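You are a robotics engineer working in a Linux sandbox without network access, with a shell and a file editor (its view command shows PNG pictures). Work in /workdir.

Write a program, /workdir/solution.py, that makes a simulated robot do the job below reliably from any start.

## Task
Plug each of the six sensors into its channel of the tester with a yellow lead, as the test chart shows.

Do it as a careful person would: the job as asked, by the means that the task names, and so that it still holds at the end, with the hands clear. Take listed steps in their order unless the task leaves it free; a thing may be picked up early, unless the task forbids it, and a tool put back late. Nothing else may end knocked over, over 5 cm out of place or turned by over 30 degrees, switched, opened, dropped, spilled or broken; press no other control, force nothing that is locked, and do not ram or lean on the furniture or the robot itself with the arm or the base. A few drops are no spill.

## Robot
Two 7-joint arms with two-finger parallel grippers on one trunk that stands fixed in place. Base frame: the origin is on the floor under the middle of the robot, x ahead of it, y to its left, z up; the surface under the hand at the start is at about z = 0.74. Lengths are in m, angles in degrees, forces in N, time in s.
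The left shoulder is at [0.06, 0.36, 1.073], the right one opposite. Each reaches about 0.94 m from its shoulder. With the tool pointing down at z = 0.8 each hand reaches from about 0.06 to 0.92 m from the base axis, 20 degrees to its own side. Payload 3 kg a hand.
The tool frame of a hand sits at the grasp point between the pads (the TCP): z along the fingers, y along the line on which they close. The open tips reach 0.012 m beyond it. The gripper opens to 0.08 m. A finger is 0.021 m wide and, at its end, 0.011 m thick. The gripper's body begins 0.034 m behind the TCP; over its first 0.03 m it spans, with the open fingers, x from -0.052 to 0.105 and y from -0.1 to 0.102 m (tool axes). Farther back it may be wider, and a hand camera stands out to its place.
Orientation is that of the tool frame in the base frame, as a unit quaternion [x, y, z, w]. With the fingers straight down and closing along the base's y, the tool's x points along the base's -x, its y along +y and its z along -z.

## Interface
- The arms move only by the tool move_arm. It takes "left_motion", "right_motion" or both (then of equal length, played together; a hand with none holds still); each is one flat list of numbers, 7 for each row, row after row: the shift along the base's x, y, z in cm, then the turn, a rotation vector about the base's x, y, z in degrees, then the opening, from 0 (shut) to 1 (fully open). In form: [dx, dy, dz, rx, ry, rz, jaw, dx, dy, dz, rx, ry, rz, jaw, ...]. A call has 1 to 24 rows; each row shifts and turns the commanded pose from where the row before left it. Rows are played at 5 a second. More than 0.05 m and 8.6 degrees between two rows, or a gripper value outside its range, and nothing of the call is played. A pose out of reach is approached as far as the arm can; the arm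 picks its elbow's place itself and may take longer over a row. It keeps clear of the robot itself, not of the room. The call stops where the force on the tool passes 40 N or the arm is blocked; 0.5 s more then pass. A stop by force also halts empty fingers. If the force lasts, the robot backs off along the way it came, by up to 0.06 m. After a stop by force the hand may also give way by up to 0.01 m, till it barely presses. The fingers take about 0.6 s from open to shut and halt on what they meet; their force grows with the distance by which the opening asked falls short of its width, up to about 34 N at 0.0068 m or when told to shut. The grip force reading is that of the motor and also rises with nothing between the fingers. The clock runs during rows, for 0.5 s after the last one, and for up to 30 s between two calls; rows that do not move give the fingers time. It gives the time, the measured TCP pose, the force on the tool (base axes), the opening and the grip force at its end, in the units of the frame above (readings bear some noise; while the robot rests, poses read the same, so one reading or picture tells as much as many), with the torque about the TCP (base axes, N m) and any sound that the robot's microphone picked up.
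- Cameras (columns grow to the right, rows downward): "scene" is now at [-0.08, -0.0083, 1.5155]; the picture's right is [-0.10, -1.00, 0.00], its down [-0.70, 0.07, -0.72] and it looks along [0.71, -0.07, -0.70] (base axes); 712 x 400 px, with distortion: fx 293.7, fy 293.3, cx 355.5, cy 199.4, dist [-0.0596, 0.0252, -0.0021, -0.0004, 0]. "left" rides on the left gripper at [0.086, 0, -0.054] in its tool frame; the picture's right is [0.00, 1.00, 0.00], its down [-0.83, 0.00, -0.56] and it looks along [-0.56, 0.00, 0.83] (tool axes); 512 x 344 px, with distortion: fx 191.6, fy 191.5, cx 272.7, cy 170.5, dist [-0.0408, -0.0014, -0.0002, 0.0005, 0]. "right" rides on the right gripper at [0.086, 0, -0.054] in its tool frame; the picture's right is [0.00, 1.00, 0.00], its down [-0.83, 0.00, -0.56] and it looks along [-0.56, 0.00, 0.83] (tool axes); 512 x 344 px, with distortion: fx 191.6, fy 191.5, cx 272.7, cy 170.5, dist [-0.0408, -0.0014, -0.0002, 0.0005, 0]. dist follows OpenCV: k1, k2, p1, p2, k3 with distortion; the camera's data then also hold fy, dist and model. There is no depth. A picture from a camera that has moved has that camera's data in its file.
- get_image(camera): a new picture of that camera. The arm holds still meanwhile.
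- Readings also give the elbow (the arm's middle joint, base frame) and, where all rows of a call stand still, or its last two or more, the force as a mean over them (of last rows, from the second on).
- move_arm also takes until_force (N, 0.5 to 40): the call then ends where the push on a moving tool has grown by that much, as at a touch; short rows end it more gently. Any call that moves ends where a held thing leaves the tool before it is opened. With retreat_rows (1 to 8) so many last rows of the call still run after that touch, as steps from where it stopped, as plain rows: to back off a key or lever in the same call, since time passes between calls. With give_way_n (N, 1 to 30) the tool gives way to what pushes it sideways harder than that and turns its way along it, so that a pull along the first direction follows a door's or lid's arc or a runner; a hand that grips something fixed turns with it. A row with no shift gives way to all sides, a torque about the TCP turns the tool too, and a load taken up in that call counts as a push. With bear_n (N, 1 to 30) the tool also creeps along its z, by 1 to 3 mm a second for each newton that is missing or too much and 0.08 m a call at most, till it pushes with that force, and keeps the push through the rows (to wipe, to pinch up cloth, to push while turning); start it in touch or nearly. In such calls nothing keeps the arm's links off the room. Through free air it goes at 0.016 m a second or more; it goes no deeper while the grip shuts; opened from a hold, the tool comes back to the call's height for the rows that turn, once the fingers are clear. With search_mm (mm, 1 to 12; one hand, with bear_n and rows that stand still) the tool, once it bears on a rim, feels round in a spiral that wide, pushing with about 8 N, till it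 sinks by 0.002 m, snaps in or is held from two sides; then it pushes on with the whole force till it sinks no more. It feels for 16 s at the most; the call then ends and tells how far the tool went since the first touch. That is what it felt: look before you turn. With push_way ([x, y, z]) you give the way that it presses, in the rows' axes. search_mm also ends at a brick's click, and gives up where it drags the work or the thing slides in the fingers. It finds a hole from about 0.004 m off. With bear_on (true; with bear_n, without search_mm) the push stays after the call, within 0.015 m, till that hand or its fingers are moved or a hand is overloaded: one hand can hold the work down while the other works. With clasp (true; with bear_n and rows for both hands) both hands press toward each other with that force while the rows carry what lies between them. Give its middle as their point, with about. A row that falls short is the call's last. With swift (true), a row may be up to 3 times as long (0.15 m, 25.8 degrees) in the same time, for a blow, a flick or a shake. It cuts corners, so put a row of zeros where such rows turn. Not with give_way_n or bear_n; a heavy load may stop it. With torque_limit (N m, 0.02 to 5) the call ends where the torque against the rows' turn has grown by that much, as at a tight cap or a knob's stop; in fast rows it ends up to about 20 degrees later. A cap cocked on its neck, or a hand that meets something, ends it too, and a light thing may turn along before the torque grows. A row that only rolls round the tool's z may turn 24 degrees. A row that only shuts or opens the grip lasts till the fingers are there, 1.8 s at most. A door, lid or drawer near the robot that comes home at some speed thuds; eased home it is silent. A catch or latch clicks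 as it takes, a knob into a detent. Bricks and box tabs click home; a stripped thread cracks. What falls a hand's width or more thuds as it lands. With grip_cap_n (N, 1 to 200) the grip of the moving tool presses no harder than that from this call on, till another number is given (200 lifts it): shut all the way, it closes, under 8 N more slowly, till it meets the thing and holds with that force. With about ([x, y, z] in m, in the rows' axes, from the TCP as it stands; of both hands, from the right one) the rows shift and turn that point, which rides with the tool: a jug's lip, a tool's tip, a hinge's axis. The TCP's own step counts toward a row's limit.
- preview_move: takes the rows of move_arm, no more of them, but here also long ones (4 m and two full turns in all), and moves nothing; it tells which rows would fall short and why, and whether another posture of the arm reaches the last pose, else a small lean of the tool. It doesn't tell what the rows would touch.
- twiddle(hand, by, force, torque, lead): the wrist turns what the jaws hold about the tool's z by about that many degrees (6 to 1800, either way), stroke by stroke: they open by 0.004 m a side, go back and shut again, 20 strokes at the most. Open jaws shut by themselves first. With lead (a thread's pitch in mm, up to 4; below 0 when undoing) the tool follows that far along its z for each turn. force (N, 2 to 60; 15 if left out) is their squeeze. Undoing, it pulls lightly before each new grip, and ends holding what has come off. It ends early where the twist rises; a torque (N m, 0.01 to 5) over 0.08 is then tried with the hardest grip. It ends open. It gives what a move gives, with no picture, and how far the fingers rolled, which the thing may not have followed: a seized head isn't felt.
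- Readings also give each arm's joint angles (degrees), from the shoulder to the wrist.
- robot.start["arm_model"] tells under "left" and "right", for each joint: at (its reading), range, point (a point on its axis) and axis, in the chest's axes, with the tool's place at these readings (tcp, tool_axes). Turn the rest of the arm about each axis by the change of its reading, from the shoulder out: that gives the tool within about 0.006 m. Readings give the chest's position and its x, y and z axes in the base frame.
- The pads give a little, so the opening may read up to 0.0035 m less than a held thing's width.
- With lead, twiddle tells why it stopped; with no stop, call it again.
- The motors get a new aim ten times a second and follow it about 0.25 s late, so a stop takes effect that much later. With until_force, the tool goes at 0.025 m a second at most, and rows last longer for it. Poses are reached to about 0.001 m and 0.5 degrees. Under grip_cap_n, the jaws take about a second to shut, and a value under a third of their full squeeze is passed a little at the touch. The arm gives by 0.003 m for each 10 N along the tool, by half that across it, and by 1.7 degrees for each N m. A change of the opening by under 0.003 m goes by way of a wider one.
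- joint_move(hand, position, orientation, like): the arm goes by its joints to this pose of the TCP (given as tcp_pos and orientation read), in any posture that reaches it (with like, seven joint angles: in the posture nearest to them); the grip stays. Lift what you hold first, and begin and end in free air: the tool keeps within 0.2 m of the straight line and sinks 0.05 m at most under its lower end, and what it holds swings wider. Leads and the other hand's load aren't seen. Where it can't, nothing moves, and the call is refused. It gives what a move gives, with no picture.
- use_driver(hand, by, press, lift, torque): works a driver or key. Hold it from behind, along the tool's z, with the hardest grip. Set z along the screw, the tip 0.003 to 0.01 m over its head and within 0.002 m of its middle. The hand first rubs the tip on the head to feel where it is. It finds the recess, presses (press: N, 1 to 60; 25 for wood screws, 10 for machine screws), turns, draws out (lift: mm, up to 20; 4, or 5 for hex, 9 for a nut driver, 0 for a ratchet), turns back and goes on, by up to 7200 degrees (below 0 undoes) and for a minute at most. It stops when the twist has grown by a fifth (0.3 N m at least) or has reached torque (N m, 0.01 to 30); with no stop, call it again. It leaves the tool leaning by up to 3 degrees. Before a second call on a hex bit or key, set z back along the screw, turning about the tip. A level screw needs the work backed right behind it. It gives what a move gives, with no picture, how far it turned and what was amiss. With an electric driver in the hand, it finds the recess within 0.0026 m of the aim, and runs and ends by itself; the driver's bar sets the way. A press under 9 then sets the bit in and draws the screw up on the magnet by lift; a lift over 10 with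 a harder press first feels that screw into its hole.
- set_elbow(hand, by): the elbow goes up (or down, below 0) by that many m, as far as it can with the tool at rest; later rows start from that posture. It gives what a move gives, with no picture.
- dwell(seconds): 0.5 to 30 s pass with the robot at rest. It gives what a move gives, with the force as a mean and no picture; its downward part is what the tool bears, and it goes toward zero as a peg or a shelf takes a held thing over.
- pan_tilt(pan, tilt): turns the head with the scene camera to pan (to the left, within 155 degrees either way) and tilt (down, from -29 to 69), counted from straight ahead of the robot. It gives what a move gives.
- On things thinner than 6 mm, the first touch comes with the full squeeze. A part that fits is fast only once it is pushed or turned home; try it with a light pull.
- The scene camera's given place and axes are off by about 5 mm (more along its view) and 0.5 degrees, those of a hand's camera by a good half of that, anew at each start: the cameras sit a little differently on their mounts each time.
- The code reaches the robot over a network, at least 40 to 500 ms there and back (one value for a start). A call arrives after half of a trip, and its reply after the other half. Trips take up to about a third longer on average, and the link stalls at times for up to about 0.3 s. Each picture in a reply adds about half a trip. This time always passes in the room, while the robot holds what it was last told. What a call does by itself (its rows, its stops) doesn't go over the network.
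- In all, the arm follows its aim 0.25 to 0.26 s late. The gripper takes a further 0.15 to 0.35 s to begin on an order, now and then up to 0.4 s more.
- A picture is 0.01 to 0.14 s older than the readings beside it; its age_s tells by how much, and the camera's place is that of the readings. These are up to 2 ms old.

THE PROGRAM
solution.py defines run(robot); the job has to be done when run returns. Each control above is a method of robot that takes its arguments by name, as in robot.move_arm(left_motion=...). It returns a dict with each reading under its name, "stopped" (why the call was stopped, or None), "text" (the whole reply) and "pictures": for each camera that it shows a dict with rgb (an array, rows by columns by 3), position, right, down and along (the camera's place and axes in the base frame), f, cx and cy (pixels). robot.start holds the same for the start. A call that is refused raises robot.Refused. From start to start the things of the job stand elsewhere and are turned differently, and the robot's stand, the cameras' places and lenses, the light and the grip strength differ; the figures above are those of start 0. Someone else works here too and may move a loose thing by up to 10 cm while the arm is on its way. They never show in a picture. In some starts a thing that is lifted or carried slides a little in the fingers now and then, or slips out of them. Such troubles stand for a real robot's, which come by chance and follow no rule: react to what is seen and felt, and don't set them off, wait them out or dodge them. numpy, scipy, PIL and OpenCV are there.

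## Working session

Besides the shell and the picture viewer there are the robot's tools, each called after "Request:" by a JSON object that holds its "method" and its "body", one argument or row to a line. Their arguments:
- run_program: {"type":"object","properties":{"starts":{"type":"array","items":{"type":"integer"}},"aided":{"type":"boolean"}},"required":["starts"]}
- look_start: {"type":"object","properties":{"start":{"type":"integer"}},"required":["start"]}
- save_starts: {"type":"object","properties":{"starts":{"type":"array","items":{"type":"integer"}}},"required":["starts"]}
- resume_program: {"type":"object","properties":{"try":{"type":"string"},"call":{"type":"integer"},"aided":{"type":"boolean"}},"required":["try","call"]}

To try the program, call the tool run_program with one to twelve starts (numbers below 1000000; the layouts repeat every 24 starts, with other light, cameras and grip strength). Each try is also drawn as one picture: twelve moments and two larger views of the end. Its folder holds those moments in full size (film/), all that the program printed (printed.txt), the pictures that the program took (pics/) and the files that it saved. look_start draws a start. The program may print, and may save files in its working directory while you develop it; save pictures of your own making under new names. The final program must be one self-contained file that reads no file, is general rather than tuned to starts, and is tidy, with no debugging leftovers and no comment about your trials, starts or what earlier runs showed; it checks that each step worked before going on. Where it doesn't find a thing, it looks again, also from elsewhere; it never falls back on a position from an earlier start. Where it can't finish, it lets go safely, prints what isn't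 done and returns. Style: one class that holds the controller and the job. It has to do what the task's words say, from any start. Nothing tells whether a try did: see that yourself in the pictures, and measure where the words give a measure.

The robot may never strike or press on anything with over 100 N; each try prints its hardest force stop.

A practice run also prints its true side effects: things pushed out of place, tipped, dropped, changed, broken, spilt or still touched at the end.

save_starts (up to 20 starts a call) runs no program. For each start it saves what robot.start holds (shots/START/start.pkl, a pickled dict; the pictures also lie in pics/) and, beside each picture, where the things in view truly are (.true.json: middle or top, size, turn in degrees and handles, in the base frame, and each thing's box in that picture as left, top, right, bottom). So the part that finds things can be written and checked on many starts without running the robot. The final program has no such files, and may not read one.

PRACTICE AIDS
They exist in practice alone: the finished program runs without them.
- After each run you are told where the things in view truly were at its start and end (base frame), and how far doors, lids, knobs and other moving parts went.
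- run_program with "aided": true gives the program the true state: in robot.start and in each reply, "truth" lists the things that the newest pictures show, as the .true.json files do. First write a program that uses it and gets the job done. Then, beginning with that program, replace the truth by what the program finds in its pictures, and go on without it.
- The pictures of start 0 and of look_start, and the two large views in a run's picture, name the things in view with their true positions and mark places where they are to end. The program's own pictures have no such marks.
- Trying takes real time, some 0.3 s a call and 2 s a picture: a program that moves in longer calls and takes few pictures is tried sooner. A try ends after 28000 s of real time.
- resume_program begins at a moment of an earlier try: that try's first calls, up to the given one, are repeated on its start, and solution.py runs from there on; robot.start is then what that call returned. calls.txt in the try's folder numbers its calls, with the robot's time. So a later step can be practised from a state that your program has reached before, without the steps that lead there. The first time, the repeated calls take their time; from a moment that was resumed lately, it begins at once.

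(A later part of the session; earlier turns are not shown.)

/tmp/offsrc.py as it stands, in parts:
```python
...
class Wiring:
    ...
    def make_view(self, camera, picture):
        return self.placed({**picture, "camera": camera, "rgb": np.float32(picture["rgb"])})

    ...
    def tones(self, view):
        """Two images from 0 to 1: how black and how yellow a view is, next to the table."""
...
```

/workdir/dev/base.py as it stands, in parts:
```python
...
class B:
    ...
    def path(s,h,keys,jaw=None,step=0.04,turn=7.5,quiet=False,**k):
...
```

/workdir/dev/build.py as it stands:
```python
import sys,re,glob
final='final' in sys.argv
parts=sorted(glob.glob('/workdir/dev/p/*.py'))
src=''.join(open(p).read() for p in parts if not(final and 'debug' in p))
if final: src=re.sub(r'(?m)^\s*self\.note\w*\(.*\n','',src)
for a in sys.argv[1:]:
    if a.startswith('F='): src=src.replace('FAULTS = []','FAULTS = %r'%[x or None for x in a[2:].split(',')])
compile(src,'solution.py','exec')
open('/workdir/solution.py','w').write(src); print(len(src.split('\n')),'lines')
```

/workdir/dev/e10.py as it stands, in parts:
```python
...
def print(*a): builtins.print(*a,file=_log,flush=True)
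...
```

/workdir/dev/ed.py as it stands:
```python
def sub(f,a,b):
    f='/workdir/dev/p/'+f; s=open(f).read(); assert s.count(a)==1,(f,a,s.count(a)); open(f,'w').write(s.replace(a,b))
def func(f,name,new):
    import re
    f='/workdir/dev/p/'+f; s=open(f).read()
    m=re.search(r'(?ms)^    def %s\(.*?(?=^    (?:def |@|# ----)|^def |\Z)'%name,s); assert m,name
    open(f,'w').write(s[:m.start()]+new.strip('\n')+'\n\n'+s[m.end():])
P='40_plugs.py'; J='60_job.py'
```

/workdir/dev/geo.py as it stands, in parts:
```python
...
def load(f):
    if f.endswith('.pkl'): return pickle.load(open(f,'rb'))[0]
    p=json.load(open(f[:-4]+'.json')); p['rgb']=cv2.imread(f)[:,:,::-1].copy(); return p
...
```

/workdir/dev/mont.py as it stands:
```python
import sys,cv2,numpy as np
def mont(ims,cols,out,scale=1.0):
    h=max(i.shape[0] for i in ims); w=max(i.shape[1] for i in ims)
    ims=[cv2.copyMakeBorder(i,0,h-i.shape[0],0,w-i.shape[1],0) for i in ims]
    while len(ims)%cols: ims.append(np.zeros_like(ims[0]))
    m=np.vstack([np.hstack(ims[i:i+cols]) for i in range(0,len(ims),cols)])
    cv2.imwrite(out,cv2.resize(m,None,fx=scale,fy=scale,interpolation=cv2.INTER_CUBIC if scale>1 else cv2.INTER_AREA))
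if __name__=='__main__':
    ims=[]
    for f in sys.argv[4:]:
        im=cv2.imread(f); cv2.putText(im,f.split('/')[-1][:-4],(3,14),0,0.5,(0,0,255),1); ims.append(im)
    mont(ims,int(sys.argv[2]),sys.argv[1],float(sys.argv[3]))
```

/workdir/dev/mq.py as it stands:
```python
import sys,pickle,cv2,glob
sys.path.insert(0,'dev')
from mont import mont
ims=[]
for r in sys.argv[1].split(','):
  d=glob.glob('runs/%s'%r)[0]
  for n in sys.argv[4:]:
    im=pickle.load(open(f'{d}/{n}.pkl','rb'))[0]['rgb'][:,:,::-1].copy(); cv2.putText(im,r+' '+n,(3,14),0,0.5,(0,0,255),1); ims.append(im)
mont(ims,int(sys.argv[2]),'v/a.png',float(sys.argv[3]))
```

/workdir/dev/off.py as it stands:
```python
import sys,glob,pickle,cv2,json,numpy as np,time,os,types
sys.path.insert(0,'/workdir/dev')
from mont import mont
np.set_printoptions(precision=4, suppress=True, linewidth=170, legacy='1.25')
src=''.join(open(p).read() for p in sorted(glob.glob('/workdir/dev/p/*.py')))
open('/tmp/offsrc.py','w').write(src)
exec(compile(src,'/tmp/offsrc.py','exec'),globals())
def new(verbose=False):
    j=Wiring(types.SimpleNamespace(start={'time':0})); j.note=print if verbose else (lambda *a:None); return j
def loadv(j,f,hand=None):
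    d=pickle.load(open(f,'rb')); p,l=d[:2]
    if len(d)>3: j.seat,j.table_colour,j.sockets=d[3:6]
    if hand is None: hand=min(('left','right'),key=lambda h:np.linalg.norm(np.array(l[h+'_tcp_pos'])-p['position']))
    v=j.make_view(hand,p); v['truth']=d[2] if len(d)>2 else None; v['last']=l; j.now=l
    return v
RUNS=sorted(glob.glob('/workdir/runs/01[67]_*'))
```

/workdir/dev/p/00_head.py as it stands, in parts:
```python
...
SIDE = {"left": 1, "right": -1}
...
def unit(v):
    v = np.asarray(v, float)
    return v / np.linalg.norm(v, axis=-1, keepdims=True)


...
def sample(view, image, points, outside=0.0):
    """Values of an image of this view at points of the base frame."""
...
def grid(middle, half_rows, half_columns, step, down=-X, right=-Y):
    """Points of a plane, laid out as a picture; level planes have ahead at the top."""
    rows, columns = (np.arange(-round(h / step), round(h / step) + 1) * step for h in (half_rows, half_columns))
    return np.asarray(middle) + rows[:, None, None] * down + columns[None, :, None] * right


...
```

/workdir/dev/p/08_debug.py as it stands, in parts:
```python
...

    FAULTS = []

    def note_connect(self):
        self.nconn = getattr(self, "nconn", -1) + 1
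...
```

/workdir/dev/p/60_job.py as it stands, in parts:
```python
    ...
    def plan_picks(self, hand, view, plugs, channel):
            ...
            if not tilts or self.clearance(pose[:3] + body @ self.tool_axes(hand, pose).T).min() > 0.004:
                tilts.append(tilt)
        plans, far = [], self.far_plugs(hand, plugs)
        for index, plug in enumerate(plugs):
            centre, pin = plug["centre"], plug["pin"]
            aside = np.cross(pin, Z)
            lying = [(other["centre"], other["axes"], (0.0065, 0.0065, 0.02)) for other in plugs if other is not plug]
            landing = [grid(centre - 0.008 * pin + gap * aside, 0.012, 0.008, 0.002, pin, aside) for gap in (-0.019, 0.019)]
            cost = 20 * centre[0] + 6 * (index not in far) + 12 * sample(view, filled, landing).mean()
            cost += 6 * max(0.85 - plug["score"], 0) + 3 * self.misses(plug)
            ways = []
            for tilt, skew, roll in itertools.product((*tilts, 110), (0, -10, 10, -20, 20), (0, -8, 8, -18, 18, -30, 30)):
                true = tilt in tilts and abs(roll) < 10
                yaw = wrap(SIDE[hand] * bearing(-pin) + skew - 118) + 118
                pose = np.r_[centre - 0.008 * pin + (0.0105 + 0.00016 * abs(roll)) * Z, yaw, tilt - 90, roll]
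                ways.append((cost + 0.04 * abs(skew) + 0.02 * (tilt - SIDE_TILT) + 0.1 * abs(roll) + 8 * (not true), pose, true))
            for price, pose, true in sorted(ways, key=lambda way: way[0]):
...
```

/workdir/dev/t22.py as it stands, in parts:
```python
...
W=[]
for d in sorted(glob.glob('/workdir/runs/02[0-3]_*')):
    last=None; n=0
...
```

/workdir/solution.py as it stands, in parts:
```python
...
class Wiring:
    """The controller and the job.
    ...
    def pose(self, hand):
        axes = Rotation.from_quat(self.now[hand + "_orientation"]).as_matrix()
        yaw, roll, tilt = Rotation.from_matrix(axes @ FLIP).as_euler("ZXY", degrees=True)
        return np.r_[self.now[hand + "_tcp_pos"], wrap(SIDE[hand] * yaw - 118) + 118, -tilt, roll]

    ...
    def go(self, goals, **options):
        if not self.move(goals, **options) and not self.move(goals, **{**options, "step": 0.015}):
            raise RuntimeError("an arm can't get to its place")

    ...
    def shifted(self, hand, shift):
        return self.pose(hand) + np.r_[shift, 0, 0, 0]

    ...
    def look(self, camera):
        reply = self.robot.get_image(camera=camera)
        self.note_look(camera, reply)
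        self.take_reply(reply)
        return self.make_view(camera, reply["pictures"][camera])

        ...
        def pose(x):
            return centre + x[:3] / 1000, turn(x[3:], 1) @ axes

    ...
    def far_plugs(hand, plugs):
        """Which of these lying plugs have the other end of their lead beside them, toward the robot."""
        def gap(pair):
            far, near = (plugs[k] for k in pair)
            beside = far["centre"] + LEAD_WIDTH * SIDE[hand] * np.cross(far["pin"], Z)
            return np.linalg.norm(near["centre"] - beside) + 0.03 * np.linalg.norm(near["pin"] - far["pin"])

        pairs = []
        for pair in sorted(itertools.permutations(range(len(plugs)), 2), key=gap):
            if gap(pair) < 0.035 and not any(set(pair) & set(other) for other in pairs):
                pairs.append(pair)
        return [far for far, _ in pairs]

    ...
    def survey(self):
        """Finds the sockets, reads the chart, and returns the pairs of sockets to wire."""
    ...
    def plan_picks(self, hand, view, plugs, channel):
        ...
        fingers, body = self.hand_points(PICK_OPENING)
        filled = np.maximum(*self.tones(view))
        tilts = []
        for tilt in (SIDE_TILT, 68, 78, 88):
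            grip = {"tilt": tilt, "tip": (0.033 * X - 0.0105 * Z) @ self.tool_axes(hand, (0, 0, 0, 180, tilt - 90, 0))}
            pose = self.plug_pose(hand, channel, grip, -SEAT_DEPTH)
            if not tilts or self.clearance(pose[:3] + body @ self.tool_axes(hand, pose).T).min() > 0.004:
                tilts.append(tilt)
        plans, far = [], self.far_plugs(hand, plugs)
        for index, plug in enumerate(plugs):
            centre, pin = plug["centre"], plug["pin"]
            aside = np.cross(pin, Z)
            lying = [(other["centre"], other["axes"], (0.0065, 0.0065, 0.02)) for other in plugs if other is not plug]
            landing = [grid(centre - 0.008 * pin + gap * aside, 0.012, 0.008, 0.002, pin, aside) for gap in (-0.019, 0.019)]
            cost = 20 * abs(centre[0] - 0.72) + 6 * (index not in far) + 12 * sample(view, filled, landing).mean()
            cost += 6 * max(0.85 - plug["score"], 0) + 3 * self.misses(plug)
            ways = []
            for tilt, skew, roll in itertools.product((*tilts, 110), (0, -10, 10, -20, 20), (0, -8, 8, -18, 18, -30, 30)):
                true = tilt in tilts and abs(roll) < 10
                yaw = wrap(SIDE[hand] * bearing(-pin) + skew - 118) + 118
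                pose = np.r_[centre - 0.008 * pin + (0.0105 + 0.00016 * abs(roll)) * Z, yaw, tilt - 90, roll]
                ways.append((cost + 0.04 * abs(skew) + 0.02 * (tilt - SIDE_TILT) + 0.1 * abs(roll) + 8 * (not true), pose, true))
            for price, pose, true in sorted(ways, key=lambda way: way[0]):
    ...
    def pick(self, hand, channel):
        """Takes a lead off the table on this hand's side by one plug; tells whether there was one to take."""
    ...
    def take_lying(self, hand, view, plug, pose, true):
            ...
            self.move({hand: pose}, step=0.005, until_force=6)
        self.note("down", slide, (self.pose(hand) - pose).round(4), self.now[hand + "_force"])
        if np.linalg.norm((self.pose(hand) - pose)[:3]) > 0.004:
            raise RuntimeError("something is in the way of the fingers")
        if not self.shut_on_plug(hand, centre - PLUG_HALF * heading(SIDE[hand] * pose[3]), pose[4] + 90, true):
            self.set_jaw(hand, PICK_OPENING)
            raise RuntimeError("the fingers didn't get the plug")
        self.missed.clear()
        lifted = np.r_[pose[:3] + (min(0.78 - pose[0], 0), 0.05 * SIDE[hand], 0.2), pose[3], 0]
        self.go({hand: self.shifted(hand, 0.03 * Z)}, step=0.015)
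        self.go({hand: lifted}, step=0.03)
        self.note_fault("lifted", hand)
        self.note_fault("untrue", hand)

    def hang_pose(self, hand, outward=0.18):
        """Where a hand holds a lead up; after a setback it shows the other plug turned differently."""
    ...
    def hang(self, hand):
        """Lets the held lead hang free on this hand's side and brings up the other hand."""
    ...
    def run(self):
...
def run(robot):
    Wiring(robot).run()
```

```bash
cd /workdir; for s in 2094 2070 2095; do echo $s; grep "pic 1[0-9]\|pic 2[0-9]\|plans\|tangle\|hanging \[\|setback" runs/028_start$s/log.txt | cut -c1-190 | head -24; done; python3 dev/mq.py 028_start2094 3 1 p010 p011 p014 p015 p016 p018
```

```text
2094
  58.1   pic 10 left []
  58.1 plans [(0.3, array([0.7257, 0.1994]), 0.98, array([ 60., -31.,   0.]), True), (1.8, array([0.6358, 0.2297]), 1.0, array([ 95., -31.,   0.]), True), (3.1, array([0.814 , 0.2124]), 1.0,
  66.5   pic 11 left []
  94.3   pic 12 right [([0.657, 0.199, 0.995], -140.0, 3), ([0.659, 0.175, 1.298], 91.0, 61), ([0.677, 0.23, 0.973], -117.0, 1), ([0.656, 0.254, 0.983], -122.0, 1)]
  97.2   pic 13 right [([0.657, 0.199, 0.995], -140.0, 3), ([0.659, 0.175, 1.298], 90.0, 61), ([0.677, 0.23, 0.973], -117.0, 1), ([0.656, 0.254, 0.983], -122.0, 1)]
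 100.5   pic 14 right [([0.657, 0.199, 0.995], -140.0, 3), ([0.659, 0.175, 1.298], 90.0, 61), ([0.677, 0.23, 0.973], -117.0, 1), ([0.656, 0.254, 0.983], -122.0, 1)]
 102.8   pic 15 right [([0.657, 0.199, 0.995], -140.0, 3), ([0.66, 0.175, 1.298], 90.0, 61), ([0.677, 0.23, 0.973], -117.0, 1), ([0.656, 0.254, 0.983], -122.0, 1)]
 102.8 hanging [0.654  0.2528 0.9839] -25.550809505967493 0.9458408273984683 [-0.0303 -0.006  -0.9995]
 102.8 tangle 13 24 0.16574585635359115
 111.2   pic 16 right [([0.657, 0.199, 0.995], -140.0, 3), ([0.659, 0.175, 1.298], 90.0, 61), ([0.677, 0.23, 0.973], -117.0, 1), ([0.656, 0.254, 0.983], -122.0, 1)]
 111.2 hanging [0.6543 0.2534 0.9836] -25.060361469393 0.9398251726323992 [-0.0239  0.0036 -0.9997]
 111.2 tangle 68 80 0.0
 121.0   pic 17 right [([0.657, 0.199, 0.995], -140.0, 3), ([0.659, 0.175, 1.298], 90.0, 61), ([0.677, 0.23, 0.973], -117.0, 1), ([0.654, 0.252, 0.983], -103.0, 3)]
 140.3   pic 18 left [([0.78, -0.003, 0.865], -90.0, 4), ([0.625, -0.047, 0.903], -91.0, 3)]
 169.5   pic 19 right [([0.625, -0.047, 0.903], -91.0, 3)]
2070
  52.0   pic 10 left []
  52.0 plans [(0.3, array([0.7244, 0.2013]), 0.98, array([ 60., -31.,   0.]), True), (1.9, array([0.6345, 0.231 ]), 0.99, array([ 95., -31.,   0.]), True), (3.1, array([0.8138, 0.2146]), 1.0
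  59.5   pic 11 left []
  84.8   pic 12 right [([0.658, 0.197, 0.992], -142.0, 3), ([0.66, 0.176, 1.296], 89.0, 59), ([0.677, 0.231, 0.971], -113.0, 1), ([0.655, 0.252, 0.984], -118.0, 1)]
  87.2   pic 13 right [([0.658, 0.197, 0.992], -142.0, 3), ([0.66, 0.176, 1.296], 89.0, 59), ([0.677, 0.231, 0.971], -113.0, 1), ([0.655, 0.252, 0.984], -118.0, 1)]
  90.1   pic 14 right [([0.658, 0.197, 0.992], -142.0, 3), ([0.66, 0.176, 1.296], 89.0, 59), ([0.677, 0.231, 0.971], -113.0, 1), ([0.655, 0.252, 0.984], -118.0, 1)]
  91.8   pic 15 right [([0.658, 0.197, 0.992], -142.0, 3), ([0.66, 0.176, 1.296], 89.0, 59), ([0.677, 0.231, 0.971], -113.0, 1), ([0.655, 0.252, 0.984], -118.0, 1)]
  91.8 hanging [0.718  0.2707 0.9361] -20.319009183705163 0.8443291930010377 [-0.4865 -0.2675 -0.8317]
  91.8 tangle 79 80 0.0
  91.8 tangled True
 118.3 !! setback a second lead came up with the held one
 127.6   pic 16 left []
 127.6 plans [(2.3, array([0.7531, 0.3822]), 0.9, array([186., -31.,   0.]), True), (7.8, array([0.8017, 0.268 ]), 0.99, array([172., -31.,   0.]), True), (8.9, array([0.586 , 0.2282]), 0.96
 136.4   pic 17 left []
 140.3 !! setback something is in the way of the fingers
 150.9   pic 18 left []
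 150.9 plans [(5.4, array([0.7533, 0.3825]), 0.89, array([186., -31.,   0.]), True), (7.8, array([0.8019, 0.268 ]), 0.99, array([172., -31.,   0.]), True), (9.0, array([0.586 , 0.2284]), 0.9
 159.8   pic 19 left []
 196.1   pic 20 right [([0.66, 0.18, 1.298], -60.0, 60), ([0.619, 0.232, 0.939], 142.0, 3)]
 198.4   pic 21 right [([0.66, 0.18, 1.298], -60.0, 60), ([0.619, 0.232, 0.939], 142.0, 3)]
 201.1   pic 22 right [([0.66, 0.18, 1.298], -60.0, 60), ([0.619, 0.232, 0.939], 142.0, 3)]
 202.5   pic 23 right [([0.66, 0.179, 1.298], -60.0, 60), ([0.619, 0.232, 0.939], 142.0, 3)]
 202.5 hanging [0.6185 0.2311 0.9415] -38.00515320182506 0.9528070387512527 [-0.0288  0.0016 -0.9996]
 202.5 tangle 35 80 0.0
2095
  56.8   pic 10 left []
  56.8 plans [(0.5, array([0.7227, 0.1612]), 0.99, array([115., -31.,   0.]), True), (1.9, array([0.8148, 0.2062]), 1.0, array([ 92., -31.,   0.]), True), (3.7, array([0.6625, 0.2176]), 0.95
  65.0   pic 11 left []
  92.2   pic 12 right [([0.663, 0.241, 0.925], -58.0, 15), ([0.661, 0.175, 1.296], 88.0, 59)]
  94.9   pic 13 right [([0.663, 0.241, 0.925], -58.0, 15), ([0.661, 0.175, 1.296], 88.0, 59)]
  98.0   pic 14 right [([0.663, 0.241, 0.925], -58.0, 15), ([0.661, 0.175, 1.296], 88.0, 59)]
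 101.5   pic 15 right [([0.663, 0.241, 0.925], -58.0, 15), ([0.661, 0.175, 1.296], 88.0, 59)]
 103.3   pic 16 right [([0.663, 0.241, 0.925], -58.0, 15), ([0.661, 0.175, 1.296], 88.0, 59)]
 103.3 hanging [0.6703 0.2427 0.9181] 33.68407797857347 0.647717411419001 [ 0.1298  0.1794 -0.9752]
 103.3 tangle 38 80 1.0
 103.3 tangled True
 132.2 !! setback a second lead came up with the held one
 140.8   pic 17 left []
 140.8 plans [(0.9, array([0.7333, 0.2888]), 0.99, array([ 73., -31.,   0.]), True), (1.9, array([0.8148, 0.2061]), 1.0, array([ 90., -31.,   0.]), True), (7.0, array([0.6846, 0.3082]), 1.0,
 147.6   pic 18 left []
 174.3   pic 19 right [([0.662, 0.175, 1.293], -165.0, 62), ([0.644, 0.241, 0.937], -165.0, 2)]
 177.0   pic 20 right [([0.662, 0.175, 1.293], -165.0, 62), ([0.644, 0.241, 0.937], -165.0, 2)]
 180.1   pic 21 right [([0.662, 0.175, 1.293], -165.0, 62), ([0.644, 0.241, 0.937], -165.0, 2)]
 181.9   pic 22 right [([0.662, 0.175, 1.293], -165.0, 62), ([0.644, 0.241, 0.937], -165.0, 2)]
 181.9 hanging [0.6445 0.2417 0.937 ] 13.792604325135045 0.9430450254687691 [-0.0205 -0.0174 -0.9996]
 181.9 tangle 15 80 0.3259668508287293
 184.9   pic 23 right [([0.662, 0.176, 1.293], -165.0, 62), ([0.644, 0.241, 0.937], -165.0, 2)]
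 184.9 hanging [0.6441 0.2412 0.9379] 15.26786096801522 0.9604680277786655 [-0.0073 -0.0086 -0.9999]
 184.9 tangle 0 80 0.35359116022099446
```

View /workdir/v/a.png

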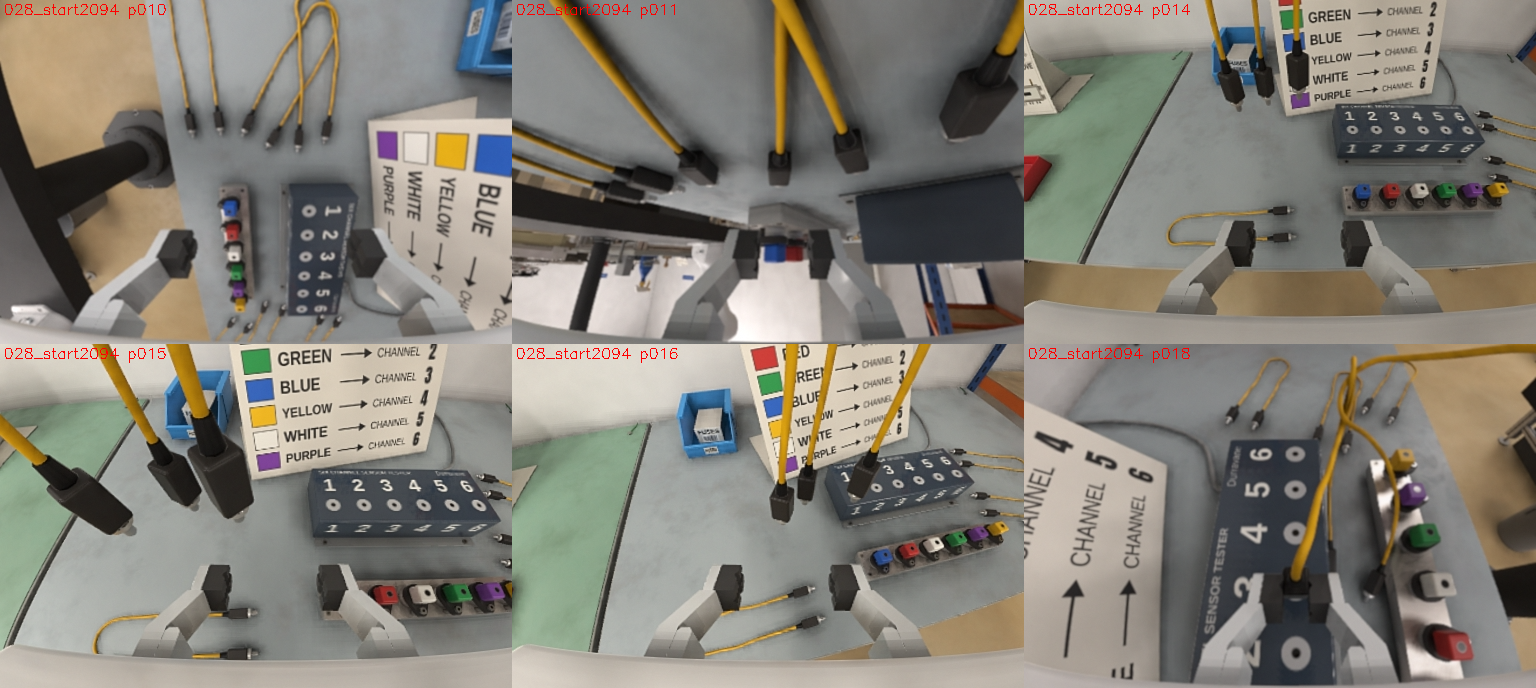

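```bash
cd /workdir/dev; cat > t24.py <<'EOF'
from off import *
ims=[];done=set()
for d in sorted(glob.glob('/workdir/runs/02[0-3]_*'))[::-1]+sorted(glob.glob('/workdir/runs/01[67]_*')):
    s=int(d.split('start')[1])%24
    if s in done or not os.path.exists(d+'/p007.pkl'): continue
    try:
        j=new(); loadv(j,d+'/p012.pkl'); seat=j.seat
        out=[]
        for n in (6,7):
            dd=pickle.load(open(d+'/p%03d.pkl'%n,'rb')); hand='left' if dd[0]['position'][1]>0 else 'right'
            v=j.make_view(hand,dd[0])
            im=sample(v,v['rgb'],grid([0.72,0.31*SIDE[hand],0.744],0.21,0.19,0.002,-X,-Y))
            out.append(im)
    except Exception as e: print(d,e); continue
    done.add(s)
    im=np.uint8(np.hstack(out))[:,:,::-1].copy(); cv2.putText(im,str(s),(175,20),0,0.6,(0,0,255),2); ims.append((s,im))
mont([i for s,i in sorted(ims,key=lambda a:a[0])],4,'/workdir/v/a.png',1.0); print(sorted(done))
EOF
python3 t24.py
```

```text
[0, 1, 2, 3, 4, 5, 6, 7, 8, 9, 10, 11, 12, 13, 14, 15, 16, 17, 18, 19, 20, 21, 22]
```

View /workdir/v/a.png

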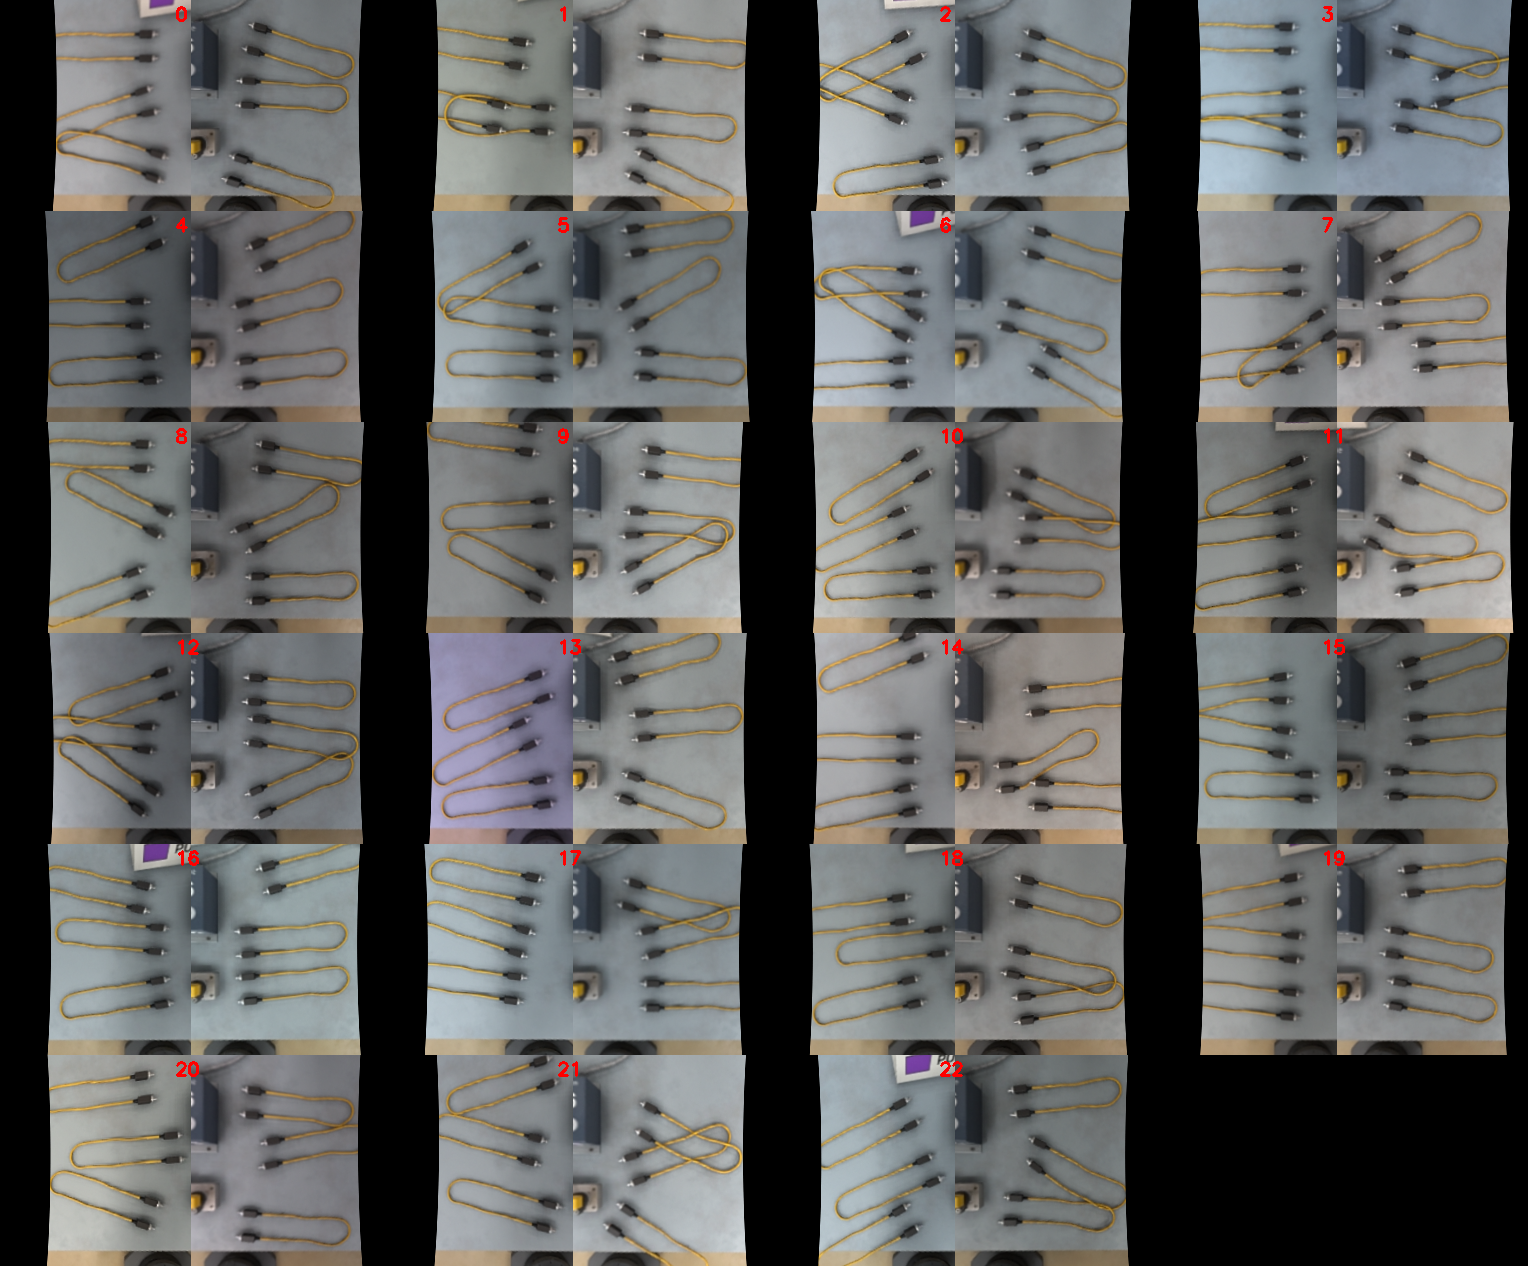

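```bash
cd /workdir/dev; python3 - <<'EOF'
from ed import *
sub(J,'''        lifted = np.r_[pose[:3] + (min(0.78 - pose[0], 0), 0.05 * SIDE[hand], 0.2), pose[3], 0]
        self.go({hand: self.shifted(hand, 0.03 * Z)}, step=0.015)
        self.go({hand: lifted}, step=0.03)
''','''        self.go({hand: self.shifted(hand, 0.03 * Z)}, step=0.015)
        for height in (0.2, 0.43):
            place = pose[:3] + height * (Z + 0.25 * SIDE[hand] * Y + 0.25 * plug["away"])
            place = min(place[0], 0.8), SIDE[hand] * np.clip(SIDE[hand] * place[1], 0, 0.4), place[2]
            self.go({hand: (*place, pose[3], 0)}, step=0.03)
''')
sub(J,'''            aside = np.cross(pin, Z)
''','''            aside = np.cross(pin, Z)
            plug["away"] = SIDE[hand] * aside * ((index in near) - (index in far))
''')
sub(J,'''        plans, far = [], self.far_plugs(hand, plugs)
''','''        plans, (far, near) = [], self.far_plugs(hand, plugs)
''')
sub(P,'return [far for far, _ in pairs]','return [far for far, _ in pairs], [near for _, near in pairs]')
EOF
cat > exp_tangle.py <<'EOF'
import subprocess
subprocess.run(['python3','/workdir/dev/build.py'])
s=open('/workdir/solution.py').read()
s=s.replace('cost = 20 * centre[0] + 6 * (index not in far)','cost = 20 * abs(centre[0] - 0.72) + 6 * (index not in far)')
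s=s.replace('''    Wiring(robot).run()''','''    w = Wiring(robot); w.survey(); w.pick("left", 2); w.hang("left"); robot.dwell(seconds=5); w.look("right")
    print([t["centre"] for t in w.truth if t["name"] == "test plug" and t["centre"][1] > 0 and t["centre"][2] < 1.25])''')
open('/workdir/solution.py','w').write(s)
EOF
python3 exp_tangle.py
```

```text
1153 lines
```

Request:
{"method": "run_program", "body": {
  "starts": [2046,2070,2094,3007,2071,2095],
  "aided": true
}}

```text
start 2046: the program crashed; ended at 76 s after 36 calls; force stops 0; side effects: tw lead b is still touched; picture: runs/029_start2046/film.png
truly, at the start (base frame, m): test lead middle [0.602, 0.345, 0.743]; test plug middle [0.585, 0.226, 0.747], turned 100.0 degrees; test plug middle [0.633, 0.229, 0.747], turned 79.0 degrees; test lead middle [0.762, 0.313, 0.744]; test plug middle [0.681, 0.225, 0.747], turned 140.0 degrees; test plug middle [0.722, 0.2, 0.747], turned 177.0 degrees; test lead middle [0.788, 0.322, 0.746]; test plug middle [0.766, 0.198, 0.747], turned 88.0 degrees; test plug middle [0.812, 0.213, 0.747], turned 111.0 degrees; test lead middle [0.571, -0.4, 0.743]; test plug middle [0.61, -0.287, 0.747], turned -97.0 degrees; test plug middle [0.651, -0.311, 0.747], turned -126.0 degrees; test lead middle [0.689, -0.343, 0.743]; test plug middle [0.698, -0.224, 0.747], turned -100.0 degrees; test plug middle [0.744, -0.237, 0.747], turned -119.0 degrees; test lead middle [0.835, -0.395, 0.743]
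truly, at the end (base frame, m): test lead middle [0.602, 0.345, 0.743]; test plug middle [0.585, 0.226, 0.747], turned 100.0 degrees; test plug middle [0.633, 0.229, 0.747], turned 79.0 degrees; test lead middle [0.833, 0.318, 0.999]; test plug middle [0.842, 0.345, 0.788], turned -99.0 degrees; test plug middle [0.793, 0.255, 1.153], turned 59.0 degrees; test lead middle [0.836, 0.344, 0.79]; test plug middle [0.8, 0.228, 0.751], turned -16.0 degrees; test plug middle [0.817, 0.254, 0.752], turned -5.0 degrees; test lead middle [0.571, -0.4, 0.743]; test plug middle [0.61, -0.287, 0.747], turned -97.0 degrees; test plug middle [0.651, -0.311, 0.747], turned -126.0 degrees; test lead middle [0.689, -0.343, 0.743]; test plug middle [0.698, -0.224, 0.747], turned -100.0 degrees; test plug middle [0.744, -0.237, 0.747], turned -119.0 degrees; test lead middle [0.835, -0.395, 0.743]
Traceback (most recent call last):
  File "solution.py", line 1152, in run
    w = Wiring(robot); w.survey(); w.pick("left", 2); w.hang("left"); robot.dwell(seconds=5); w.look("right")
                                   ~~~~~~^^^^^^^^^^^
  File "solution.py", line 786, in pick
    self.take_lying(hand, view, plug, pose, true)
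    ~~~~~~~~~~~~~~~^^^^^^^^^^^^^^^^^^^^^^^^^^^^^^
  File "solution.py", line 821, in take_lying
    self.go({hand: (*place, pose[3], 0)}, step=0.03)
    ~~~~~~~^^^^^^^^^^^^^^^^^^^^^^^^^^^^^^^^^^^^^^^^^
  File "solution.py", line 209, in go
    raise RuntimeError("an arm can't get to its place")
RuntimeError: an arm can't get to its place

start 2070: the program crashed; ended at 73 s after 36 calls; force stops 0; side effects: tw lead b is still touched; picture: runs/029_start2070/film.png
truly, at the start (base frame, m): test lead middle [0.602, 0.345, 0.743]; test plug middle [0.585, 0.226, 0.747], turned 100.0 degrees; test plug middle [0.633, 0.229, 0.747], turned 79.0 degrees; test lead middle [0.762, 0.313, 0.744]; test plug middle [0.681, 0.225, 0.747], turned 140.0 degrees; test plug middle [0.722, 0.2, 0.747], turned 177.0 degrees; test lead middle [0.788, 0.322, 0.746]; test plug middle [0.766, 0.198, 0.747], turned 88.0 degrees; test plug middle [0.812, 0.213, 0.747], turned 111.0 degrees; test lead middle [0.571, -0.4, 0.743]; test plug middle [0.61, -0.287, 0.747], turned -97.0 degrees; test plug middle [0.651, -0.311, 0.747], turned -126.0 degrees; test lead middle [0.689, -0.343, 0.743]; test plug middle [0.698, -0.224, 0.747], turned -100.0 degrees; test plug middle [0.744, -0.237, 0.747], turned -119.0 degrees; test lead middle [0.835, -0.395, 0.743]
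truly, at the end (base frame, m): test lead middle [0.602, 0.345, 0.743]; test plug middle [0.585, 0.226, 0.747], turned 100.0 degrees; test plug middle [0.633, 0.229, 0.747], turned 79.0 degrees; test lead middle [0.819, 0.302, 1.023]; test plug middle [0.824, 0.304, 0.843], turned 180.0 degrees; test plug middle [0.794, 0.257, 1.152], turned 59.0 degrees; test lead middle [0.834, 0.312, 0.956]; test plug middle [0.827, 0.28, 0.831], turned -144.0 degrees; test plug middle [0.849, 0.356, 0.85], turned -144.0 degrees; test lead middle [0.571, -0.4, 0.743]; test plug middle [0.61, -0.287, 0.747], turned -97.0 degrees; test plug middle [0.651, -0.311, 0.747], turned -126.0 degrees; test lead middle [0.689, -0.343, 0.743]; test plug middle [0.698, -0.224, 0.747], turned -100.0 degrees; test plug middle [0.744, -0.237, 0.747], turned -119.0 degrees; test lead middle [0.835, -0.395, 0.743]
Traceback (most recent call last):
  File "solution.py", line 1152, in run
    w = Wiring(robot); w.survey(); w.pick("left", 2); w.hang("left"); robot.dwell(seconds=5); w.look("right")
                                   ~~~~~~^^^^^^^^^^^
  File "solution.py", line 786, in pick
    self.take_lying(hand, view, plug, pose, true)
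    ~~~~~~~~~~~~~~~^^^^^^^^^^^^^^^^^^^^^^^^^^^^^^
  File "solution.py", line 821, in take_lying
    self.go({hand: (*place, pose[3], 0)}, step=0.03)
    ~~~~~~~^^^^^^^^^^^^^^^^^^^^^^^^^^^^^^^^^^^^^^^^^
  File "solution.py", line 209, in go
    raise RuntimeError("an arm can't get to its place")
RuntimeError: an arm can't get to its place

start 2094: the program crashed; ended at 83 s after 36 calls; force stops 0; side effects: tw lead b is still touched; picture: runs/029_start2094/film.png
truly, at the start (base frame, m): test lead middle [0.602, 0.345, 0.743]; test plug middle [0.585, 0.226, 0.747], turned 100.0 degrees; test plug middle [0.633, 0.229, 0.747], turned 79.0 degrees; test lead middle [0.762, 0.313, 0.744]; test plug middle [0.681, 0.225, 0.747], turned 140.0 degrees; test plug middle [0.722, 0.2, 0.747], turned 177.0 degrees; test lead middle [0.788, 0.322, 0.746]; test plug middle [0.766, 0.198, 0.747], turned 88.0 degrees; test plug middle [0.812, 0.213, 0.747], turned 111.0 degrees; test lead middle [0.571, -0.4, 0.743]; test plug middle [0.61, -0.287, 0.747], turned -97.0 degrees; test plug middle [0.651, -0.311, 0.747], turned -126.0 degrees; test lead middle [0.689, -0.343, 0.743]; test plug middle [0.698, -0.224, 0.747], turned -100.0 degrees; test plug middle [0.744, -0.237, 0.747], turned -119.0 degrees; test lead middle [0.835, -0.395, 0.743]
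truly, at the end (base frame, m): test lead middle [0.602, 0.345, 0.743]; test plug middle [0.585, 0.226, 0.747], turned 100.0 degrees; test plug middle [0.633, 0.229, 0.747], turned 79.0 degrees; test lead middle [0.807, 0.282, 1.028]; test plug middle [0.787, 0.253, 0.849], turned 175.0 degrees; test plug middle [0.794, 0.257, 1.154], turned 55.0 degrees; test lead middle [0.825, 0.287, 0.961]; test plug middle [0.824, 0.268, 0.838], turned -139.0 degrees; test plug middle [0.827, 0.288, 0.85], turned -140.0 degrees; test lead middle [0.571, -0.4, 0.743]; test plug middle [0.61, -0.287, 0.747], turned -97.0 degrees; test plug middle [0.651, -0.311, 0.747], turned -126.0 degrees; test lead middle [0.689, -0.343, 0.743]; test plug middle [0.698, -0.224, 0.747], turned -100.0 degrees; test plug middle [0.744, -0.237, 0.747], turned -119.0 degrees; test lead middle [0.835, -0.395, 0.743]
Traceback (most recent call last):
  File "solution.py", line 1152, in run
    w = Wiring(robot); w.survey(); w.pick("left", 2); w.hang("left"); robot.dwell(seconds=5); w.look("right")
                                   ~~~~~~^^^^^^^^^^^
  File "solution.py", line 786, in pick
    self.take_lying(hand, view, plug, pose, true)
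    ~~~~~~~~~~~~~~~^^^^^^^^^^^^^^^^^^^^^^^^^^^^^^
  File "solution.py", line 821, in take_lying
    self.go({hand: (*place, pose[3], 0)}, step=0.03)
    ~~~~~~~^^^^^^^^^^^^^^^^^^^^^^^^^^^^^^^^^^^^^^^^^
  File "solution.py", line 209, in go
    raise RuntimeError("an arm can't get to its place")
RuntimeError: an arm can't get to its place

start 3007: the program crashed; ended at 76 s after 35 calls; force stops 0; side effects: tw lead b is still touched; picture: runs/029_start3007/film.png
truly, at the start (base frame, m): test lead middle [0.624, 0.328, 0.743]; test plug middle [0.614, 0.209, 0.747], turned 89.0 degrees; test plug middle [0.662, 0.215, 0.747], turned 96.0 degrees; test lead middle [0.639, 0.243, 0.744]; test plug middle [0.684, 0.132, 0.747], turned 81.0 degrees; test plug middle [0.724, 0.158, 0.747], turned 23.0 degrees; test lead middle [0.79, 0.32, 0.743]; test plug middle [0.767, 0.202, 0.747], turned 97.0 degrees; test plug middle [0.815, 0.203, 0.747], turned 76.0 degrees; test lead middle [0.648, -0.411, 0.743]; test plug middle [0.616, -0.296, 0.747], turned -80.0 degrees; test plug middle [0.664, -0.293, 0.747], turned -99.0 degrees; test lead middle [0.732, -0.341, 0.743]; test plug middle [0.699, -0.226, 0.747], turned -80.0 degrees; test plug middle [0.747, -0.223, 0.747], turned -99.0 degrees; test lead middle [0.871, -0.334, 0.743]
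truly, at the end (base frame, m): test lead middle [0.739, 0.343, 0.746]; test plug middle [0.669, 0.259, 0.748], turned 38.0 degrees; test plug middle [0.687, 0.237, 0.747], turned -107.0 degrees; test lead middle [0.751, 0.349, 1.016]; test plug middle [0.711, 0.292, 0.816], turned -36.0 degrees; test plug middle [0.798, 0.326, 1.161], turned 112.0 degrees; test lead middle [0.79, 0.32, 0.743]; test plug middle [0.767, 0.202, 0.747], turned 115.0 degrees; test plug middle [0.815, 0.203, 0.747], turned 71.0 degrees; test lead middle [0.648, -0.411, 0.743]; test plug middle [0.616, -0.296, 0.747], turned -80.0 degrees; test plug middle [0.664, -0.293, 0.747], turned -99.0 degrees; test lead middle [0.732, -0.341, 0.743]; test plug middle [0.699, -0.226, 0.747], turned -80.0 degrees; test plug middle [0.747, -0.223, 0.747], turned -99.0 degrees; test lead middle [0.871, -0.334, 0.743]
Traceback (most recent call last):
  File "solution.py", line 1152, in run
    w = Wiring(robot); w.survey(); w.pick("left", 2); w.hang("left"); robot.dwell(seconds=5); w.look("right")
                                   ~~~~~~^^^^^^^^^^^
  File "solution.py", line 786, in pick
    self.take_lying(hand, view, plug, pose, true)
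    ~~~~~~~~~~~~~~~^^^^^^^^^^^^^^^^^^^^^^^^^^^^^^
  File "solution.py", line 822, in take_lying
    self.note_fault("lifted", hand)
    ~~~~~~~~~~~~~~~^^^^^^^^^^^^^^^^
  File "solution.py", line 281, in note_fault
    if tag != self.fault: return
              ^^^^^^^^^^
AttributeError: 'Wiring' object has no attribute 'fault'

start 2071: the program crashed; ended at 75 s after 35 calls; force stops 0; side effects: tw lead b is still touched; picture: runs/029_start2071/film.png
truly, at the start (base frame, m): test lead middle [0.624, 0.328, 0.743]; test plug middle [0.614, 0.209, 0.747], turned 89.0 degrees; test plug middle [0.662, 0.215, 0.747], turned 96.0 degrees; test lead middle [0.639, 0.243, 0.744]; test plug middle [0.684, 0.132, 0.747], turned 81.0 degrees; test plug middle [0.724, 0.158, 0.747], turned 23.0 degrees; test lead middle [0.79, 0.32, 0.743]; test plug middle [0.767, 0.202, 0.747], turned 97.0 degrees; test plug middle [0.815, 0.203, 0.747], turned 76.0 degrees; test lead middle [0.648, -0.411, 0.743]; test plug middle [0.616, -0.296, 0.747], turned -80.0 degrees; test plug middle [0.664, -0.293, 0.747], turned -99.0 degrees; test lead middle [0.732, -0.341, 0.743]; test plug middle [0.699, -0.226, 0.747], turned -80.0 degrees; test plug middle [0.747, -0.223, 0.747], turned -99.0 degrees; test lead middle [0.871, -0.334, 0.743]
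truly, at the end (base frame, m): test lead middle [0.758, 0.358, 0.859]; test plug middle [0.746, 0.297, 0.76], turned 1.0 degrees; test plug middle [0.722, 0.33, 0.76], turned 13.0 degrees; test lead middle [0.77, 0.364, 1.009]; test plug middle [0.76, 0.343, 0.797], turned -34.0 degrees; test plug middle [0.797, 0.324, 1.163], turned 112.0 degrees; test lead middle [0.79, 0.32, 0.743]; test plug middle [0.767, 0.202, 0.747], turned 97.0 degrees; test plug middle [0.815, 0.203, 0.747], turned 76.0 degrees; test lead middle [0.648, -0.411, 0.743]; test plug middle [0.616, -0.296, 0.747], turned -80.0 degrees; test plug middle [0.664, -0.293, 0.747], turned -99.0 degrees; test lead middle [0.732, -0.341, 0.743]; test plug middle [0.699, -0.226, 0.747], turned -80.0 degrees; test plug middle [0.747, -0.223, 0.747], turned -99.0 degrees; test lead middle [0.871, -0.334, 0.743]
Traceback (most recent call last):
  File "solution.py", line 1152, in run
    w = Wiring(robot); w.survey(); w.pick("left", 2); w.hang("left"); robot.dwell(seconds=5); w.look("right")
                                   ~~~~~~^^^^^^^^^^^
  File "solution.py", line 786, in pick
    self.take_lying(hand, view, plug, pose, true)
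    ~~~~~~~~~~~~~~~^^^^^^^^^^^^^^^^^^^^^^^^^^^^^^
  File "solution.py", line 822, in take_lying
    self.note_fault("lifted", hand)
    ~~~~~~~~~~~~~~~^^^^^^^^^^^^^^^^
  File "solution.py", line 281, in note_fault
    if tag != self.fault: return
              ^^^^^^^^^^
AttributeError: 'Wiring' object has no attribute 'fault'

start 2095: the program crashed; ended at 81 s after 35 calls; force stops 0; side effects: tw lead b is still touched; picture: runs/029_start2095/film.png
truly, at the start (base frame, m): test lead middle [0.624, 0.328, 0.743]; test plug middle [0.614, 0.209, 0.747], turned 89.0 degrees; test plug middle [0.662, 0.215, 0.747], turned 96.0 degrees; test lead middle [0.639, 0.243, 0.744]; test plug middle [0.684, 0.132, 0.747], turned 81.0 degrees; test plug middle [0.724, 0.158, 0.747], turned 23.0 degrees; test lead middle [0.79, 0.32, 0.743]; test plug middle [0.767, 0.202, 0.747], turned 97.0 degrees; test plug middle [0.815, 0.203, 0.747], turned 76.0 degrees; test lead middle [0.648, -0.411, 0.743]; test plug middle [0.616, -0.296, 0.747], turned -80.0 degrees; test plug middle [0.664, -0.293, 0.747], turned -99.0 degrees; test lead middle [0.732, -0.341, 0.743]; test plug middle [0.699, -0.226, 0.747], turned -80.0 degrees; test plug middle [0.747, -0.223, 0.747], turned -99.0 degrees; test lead middle [0.871, -0.334, 0.743]
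truly, at the end (base frame, m): test lead middle [0.717, 0.358, 0.744]; test plug middle [0.657, 0.255, 0.748], turned 55.0 degrees; test plug middle [0.69, 0.252, 0.747], turned -118.0 degrees; test lead middle [0.788, 0.398, 1.014]; test plug middle [0.794, 0.412, 0.803], turned -50.0 degrees; test plug middle [0.8, 0.329, 1.16], turned 113.0 degrees; test lead middle [0.79, 0.32, 0.743]; test plug middle [0.767, 0.202, 0.747], turned 101.0 degrees; test plug middle [0.815, 0.203, 0.747], turned 76.0 degrees; test lead middle [0.648, -0.411, 0.743]; test plug middle [0.616, -0.296, 0.747], turned -80.0 degrees; test plug middle [0.664, -0.293, 0.747], turned -99.0 degrees; test lead middle [0.732, -0.341, 0.743]; test plug middle [0.699, -0.226, 0.747], turned -80.0 degrees; test plug middle [0.747, -0.223, 0.747], turned -99.0 degrees; test lead middle [0.871, -0.334, 0.743]
Traceback (most recent call last):
  File "solution.py", line 1152, in run
    w = Wiring(robot); w.survey(); w.pick("left", 2); w.hang("left"); robot.dwell(seconds=5); w.look("right")
                                   ~~~~~~^^^^^^^^^^^
  File "solution.py", line 786, in pick
    self.take_lying(hand, view, plug, pose, true)
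    ~~~~~~~~~~~~~~~^^^^^^^^^^^^^^^^^^^^^^^^^^^^^^
  File "solution.py", line 822, in take_lying
    self.note_fault("lifted", hand)
    ~~~~~~~~~~~~~~~^^^^^^^^^^^^^^^^
  File "solution.py", line 281, in note_fault
    if tag != self.fault: return
              ^^^^^^^^^^
AttributeError: 'Wiring' object has no attribute 'fault'
```

```bash
cd /workdir/dev; python3 - <<'EOF'
from ed import *
sub(J,'''        self.go({hand: self.shifted(hand, 0.03 * Z)}, step=0.015)
        for height in (0.2, 0.43):
            place = pose[:3] + height * (Z + 0.25 * SIDE[hand] * Y + 0.25 * plug["away"])
            place = min(place[0], 0.8), SIDE[hand] * np.clip(SIDE[hand] * place[1], 0, 0.4), place[2]
            self.go({hand: (*place, pose[3], 0)}, step=0.03)
''','''        lifted = np.r_[pose[:3] + (min(0.78 - pose[0], 0), 0.05 * SIDE[hand], 0.2), pose[3], 0]
        self.go({hand: self.shifted(hand, 0.03 * Z)}, step=0.015)
        self.go({hand: lifted}, step=0.03)
''')
sub(J,'''            plug["away"] = SIDE[hand] * aside * ((index in near) - (index in far))
''','')
sub(J,'''        plans, (far, near) = [], self.far_plugs(hand, plugs)
''','''        plans, far = [], self.far_plugs(hand, plugs)
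''')
sub(P,'return [far for far, _ in pairs], [near for _, near in pairs]','return [far for far, _ in pairs]')
sub('08_debug.py','    FAULTS = []\n','    FAULTS = []\n    fault = None\n')
EOF
cat > t23.py <<'EOF'
from off import *
import re
def meas(self, view, centre):
    aside = unit(np.cross(Z, centre - view["place"]))
    face = sample(view, self.tones(view)[1], grid(centre + 0.055 * Z, 0.02, 0.1, 0.0005, -Z, aside))
    out=[]
    for k,th in (((9,5),0.6),((9,4),0.6),((9,3),0.6)):
        near = ndimage.binary_opening(face > th, np.ones(k))
        above = (np.diff(near.astype(int), prepend=0) > 0).sum(1)
        lab,n=ndimage.label(near); rows=(above>0).sum()
        tall=sum(s[0].stop-s[0].start>0.8*rows for s in ndimage.find_objects(lab))
        out+=[(above>1).sum()/max(rows,1),tall]
    return out+[rows]
W=[]
for d in sorted(glob.glob('/workdir/runs/02[0-368]_*')):
    last=None
    for l in open(d+'/log.txt'):
        m=re.search(r'pic (\d+) (\w+)',l)
        if m: last=(int(m[1]),m[2]); three=l.count('([')>2
        m=re.search(r' hanging \[(.*?)\] \S+ (\S+)(?: \[(.*?)\])?',l)
        if m and float(m[2])>0.5:
            c=np.array(m[1].split(),float)
            j=new(); v=loadv(j,f'{d}/p{last[0]:03d}.pkl',last[1])
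            w=meas(j,v,c); W.append(w+[c[2]])
            if three or w[2]>0.7 or w[3]>1 or w[5]>1 or c[2]>0.958: print(d[-13:],last,three,np.round(w,2),m[2][:4],c[2])
print(len(W),np.percentile(W,[1,50,95,99],axis=0))
EOF
OMP_NUM_THREADS=1 timeout 550 python3 t23.py
```

```text
026_start2042 (69, 'right') False [ 0.  1.  0.  1.  0.  1. 57.] 0.92 0.96
026_start2042 (70, 'right') False [ 0.17  1.    0.17  1.    0.17  1.   77.  ] 0.94 0.9598
026_start2046 (51, 'right') True [ 0.5   1.    0.52  1.    0.52  1.   29.  ] 0.95 0.9862
026_start2046 (52, 'right') True [ 1.  3.  1.  3.  1.  3. 81.] 0.95 0.9861
026_start2048 (31, 'left') False [0. 0. 0. 0. 0. 0. 0.] 0.93 0.9604
026_start2048 (32, 'left') False [ 0.15  1.    0.16  1.    0.18  1.   79.  ] 0.93 0.9597
028_start2070 (15, 'right') True [ 0.86  2.    0.86  2.    0.88  2.   81.  ] 0.84 0.9361
028_start2094 (15, 'right') True [ 0.  1.  0.  1.  0.  1. 16.] 0.94 0.9839
028_start2094 (16, 'right') True [ 0.96  2.    0.98  2.    0.98  2.   81.  ] 0.93 0.9836
655 [[ 0.      1.      0.      1.      0.      1.     40.48    0.9257]
 [ 0.1235  1.      0.1358  1.      0.1481  1.     81.      0.9404]
 [ 0.4111  1.      0.4568  1.      0.4728  1.     81.      0.9499]
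 [ 0.5612  1.      0.6049  1.      0.6353  1.     81.      0.9597]]
```

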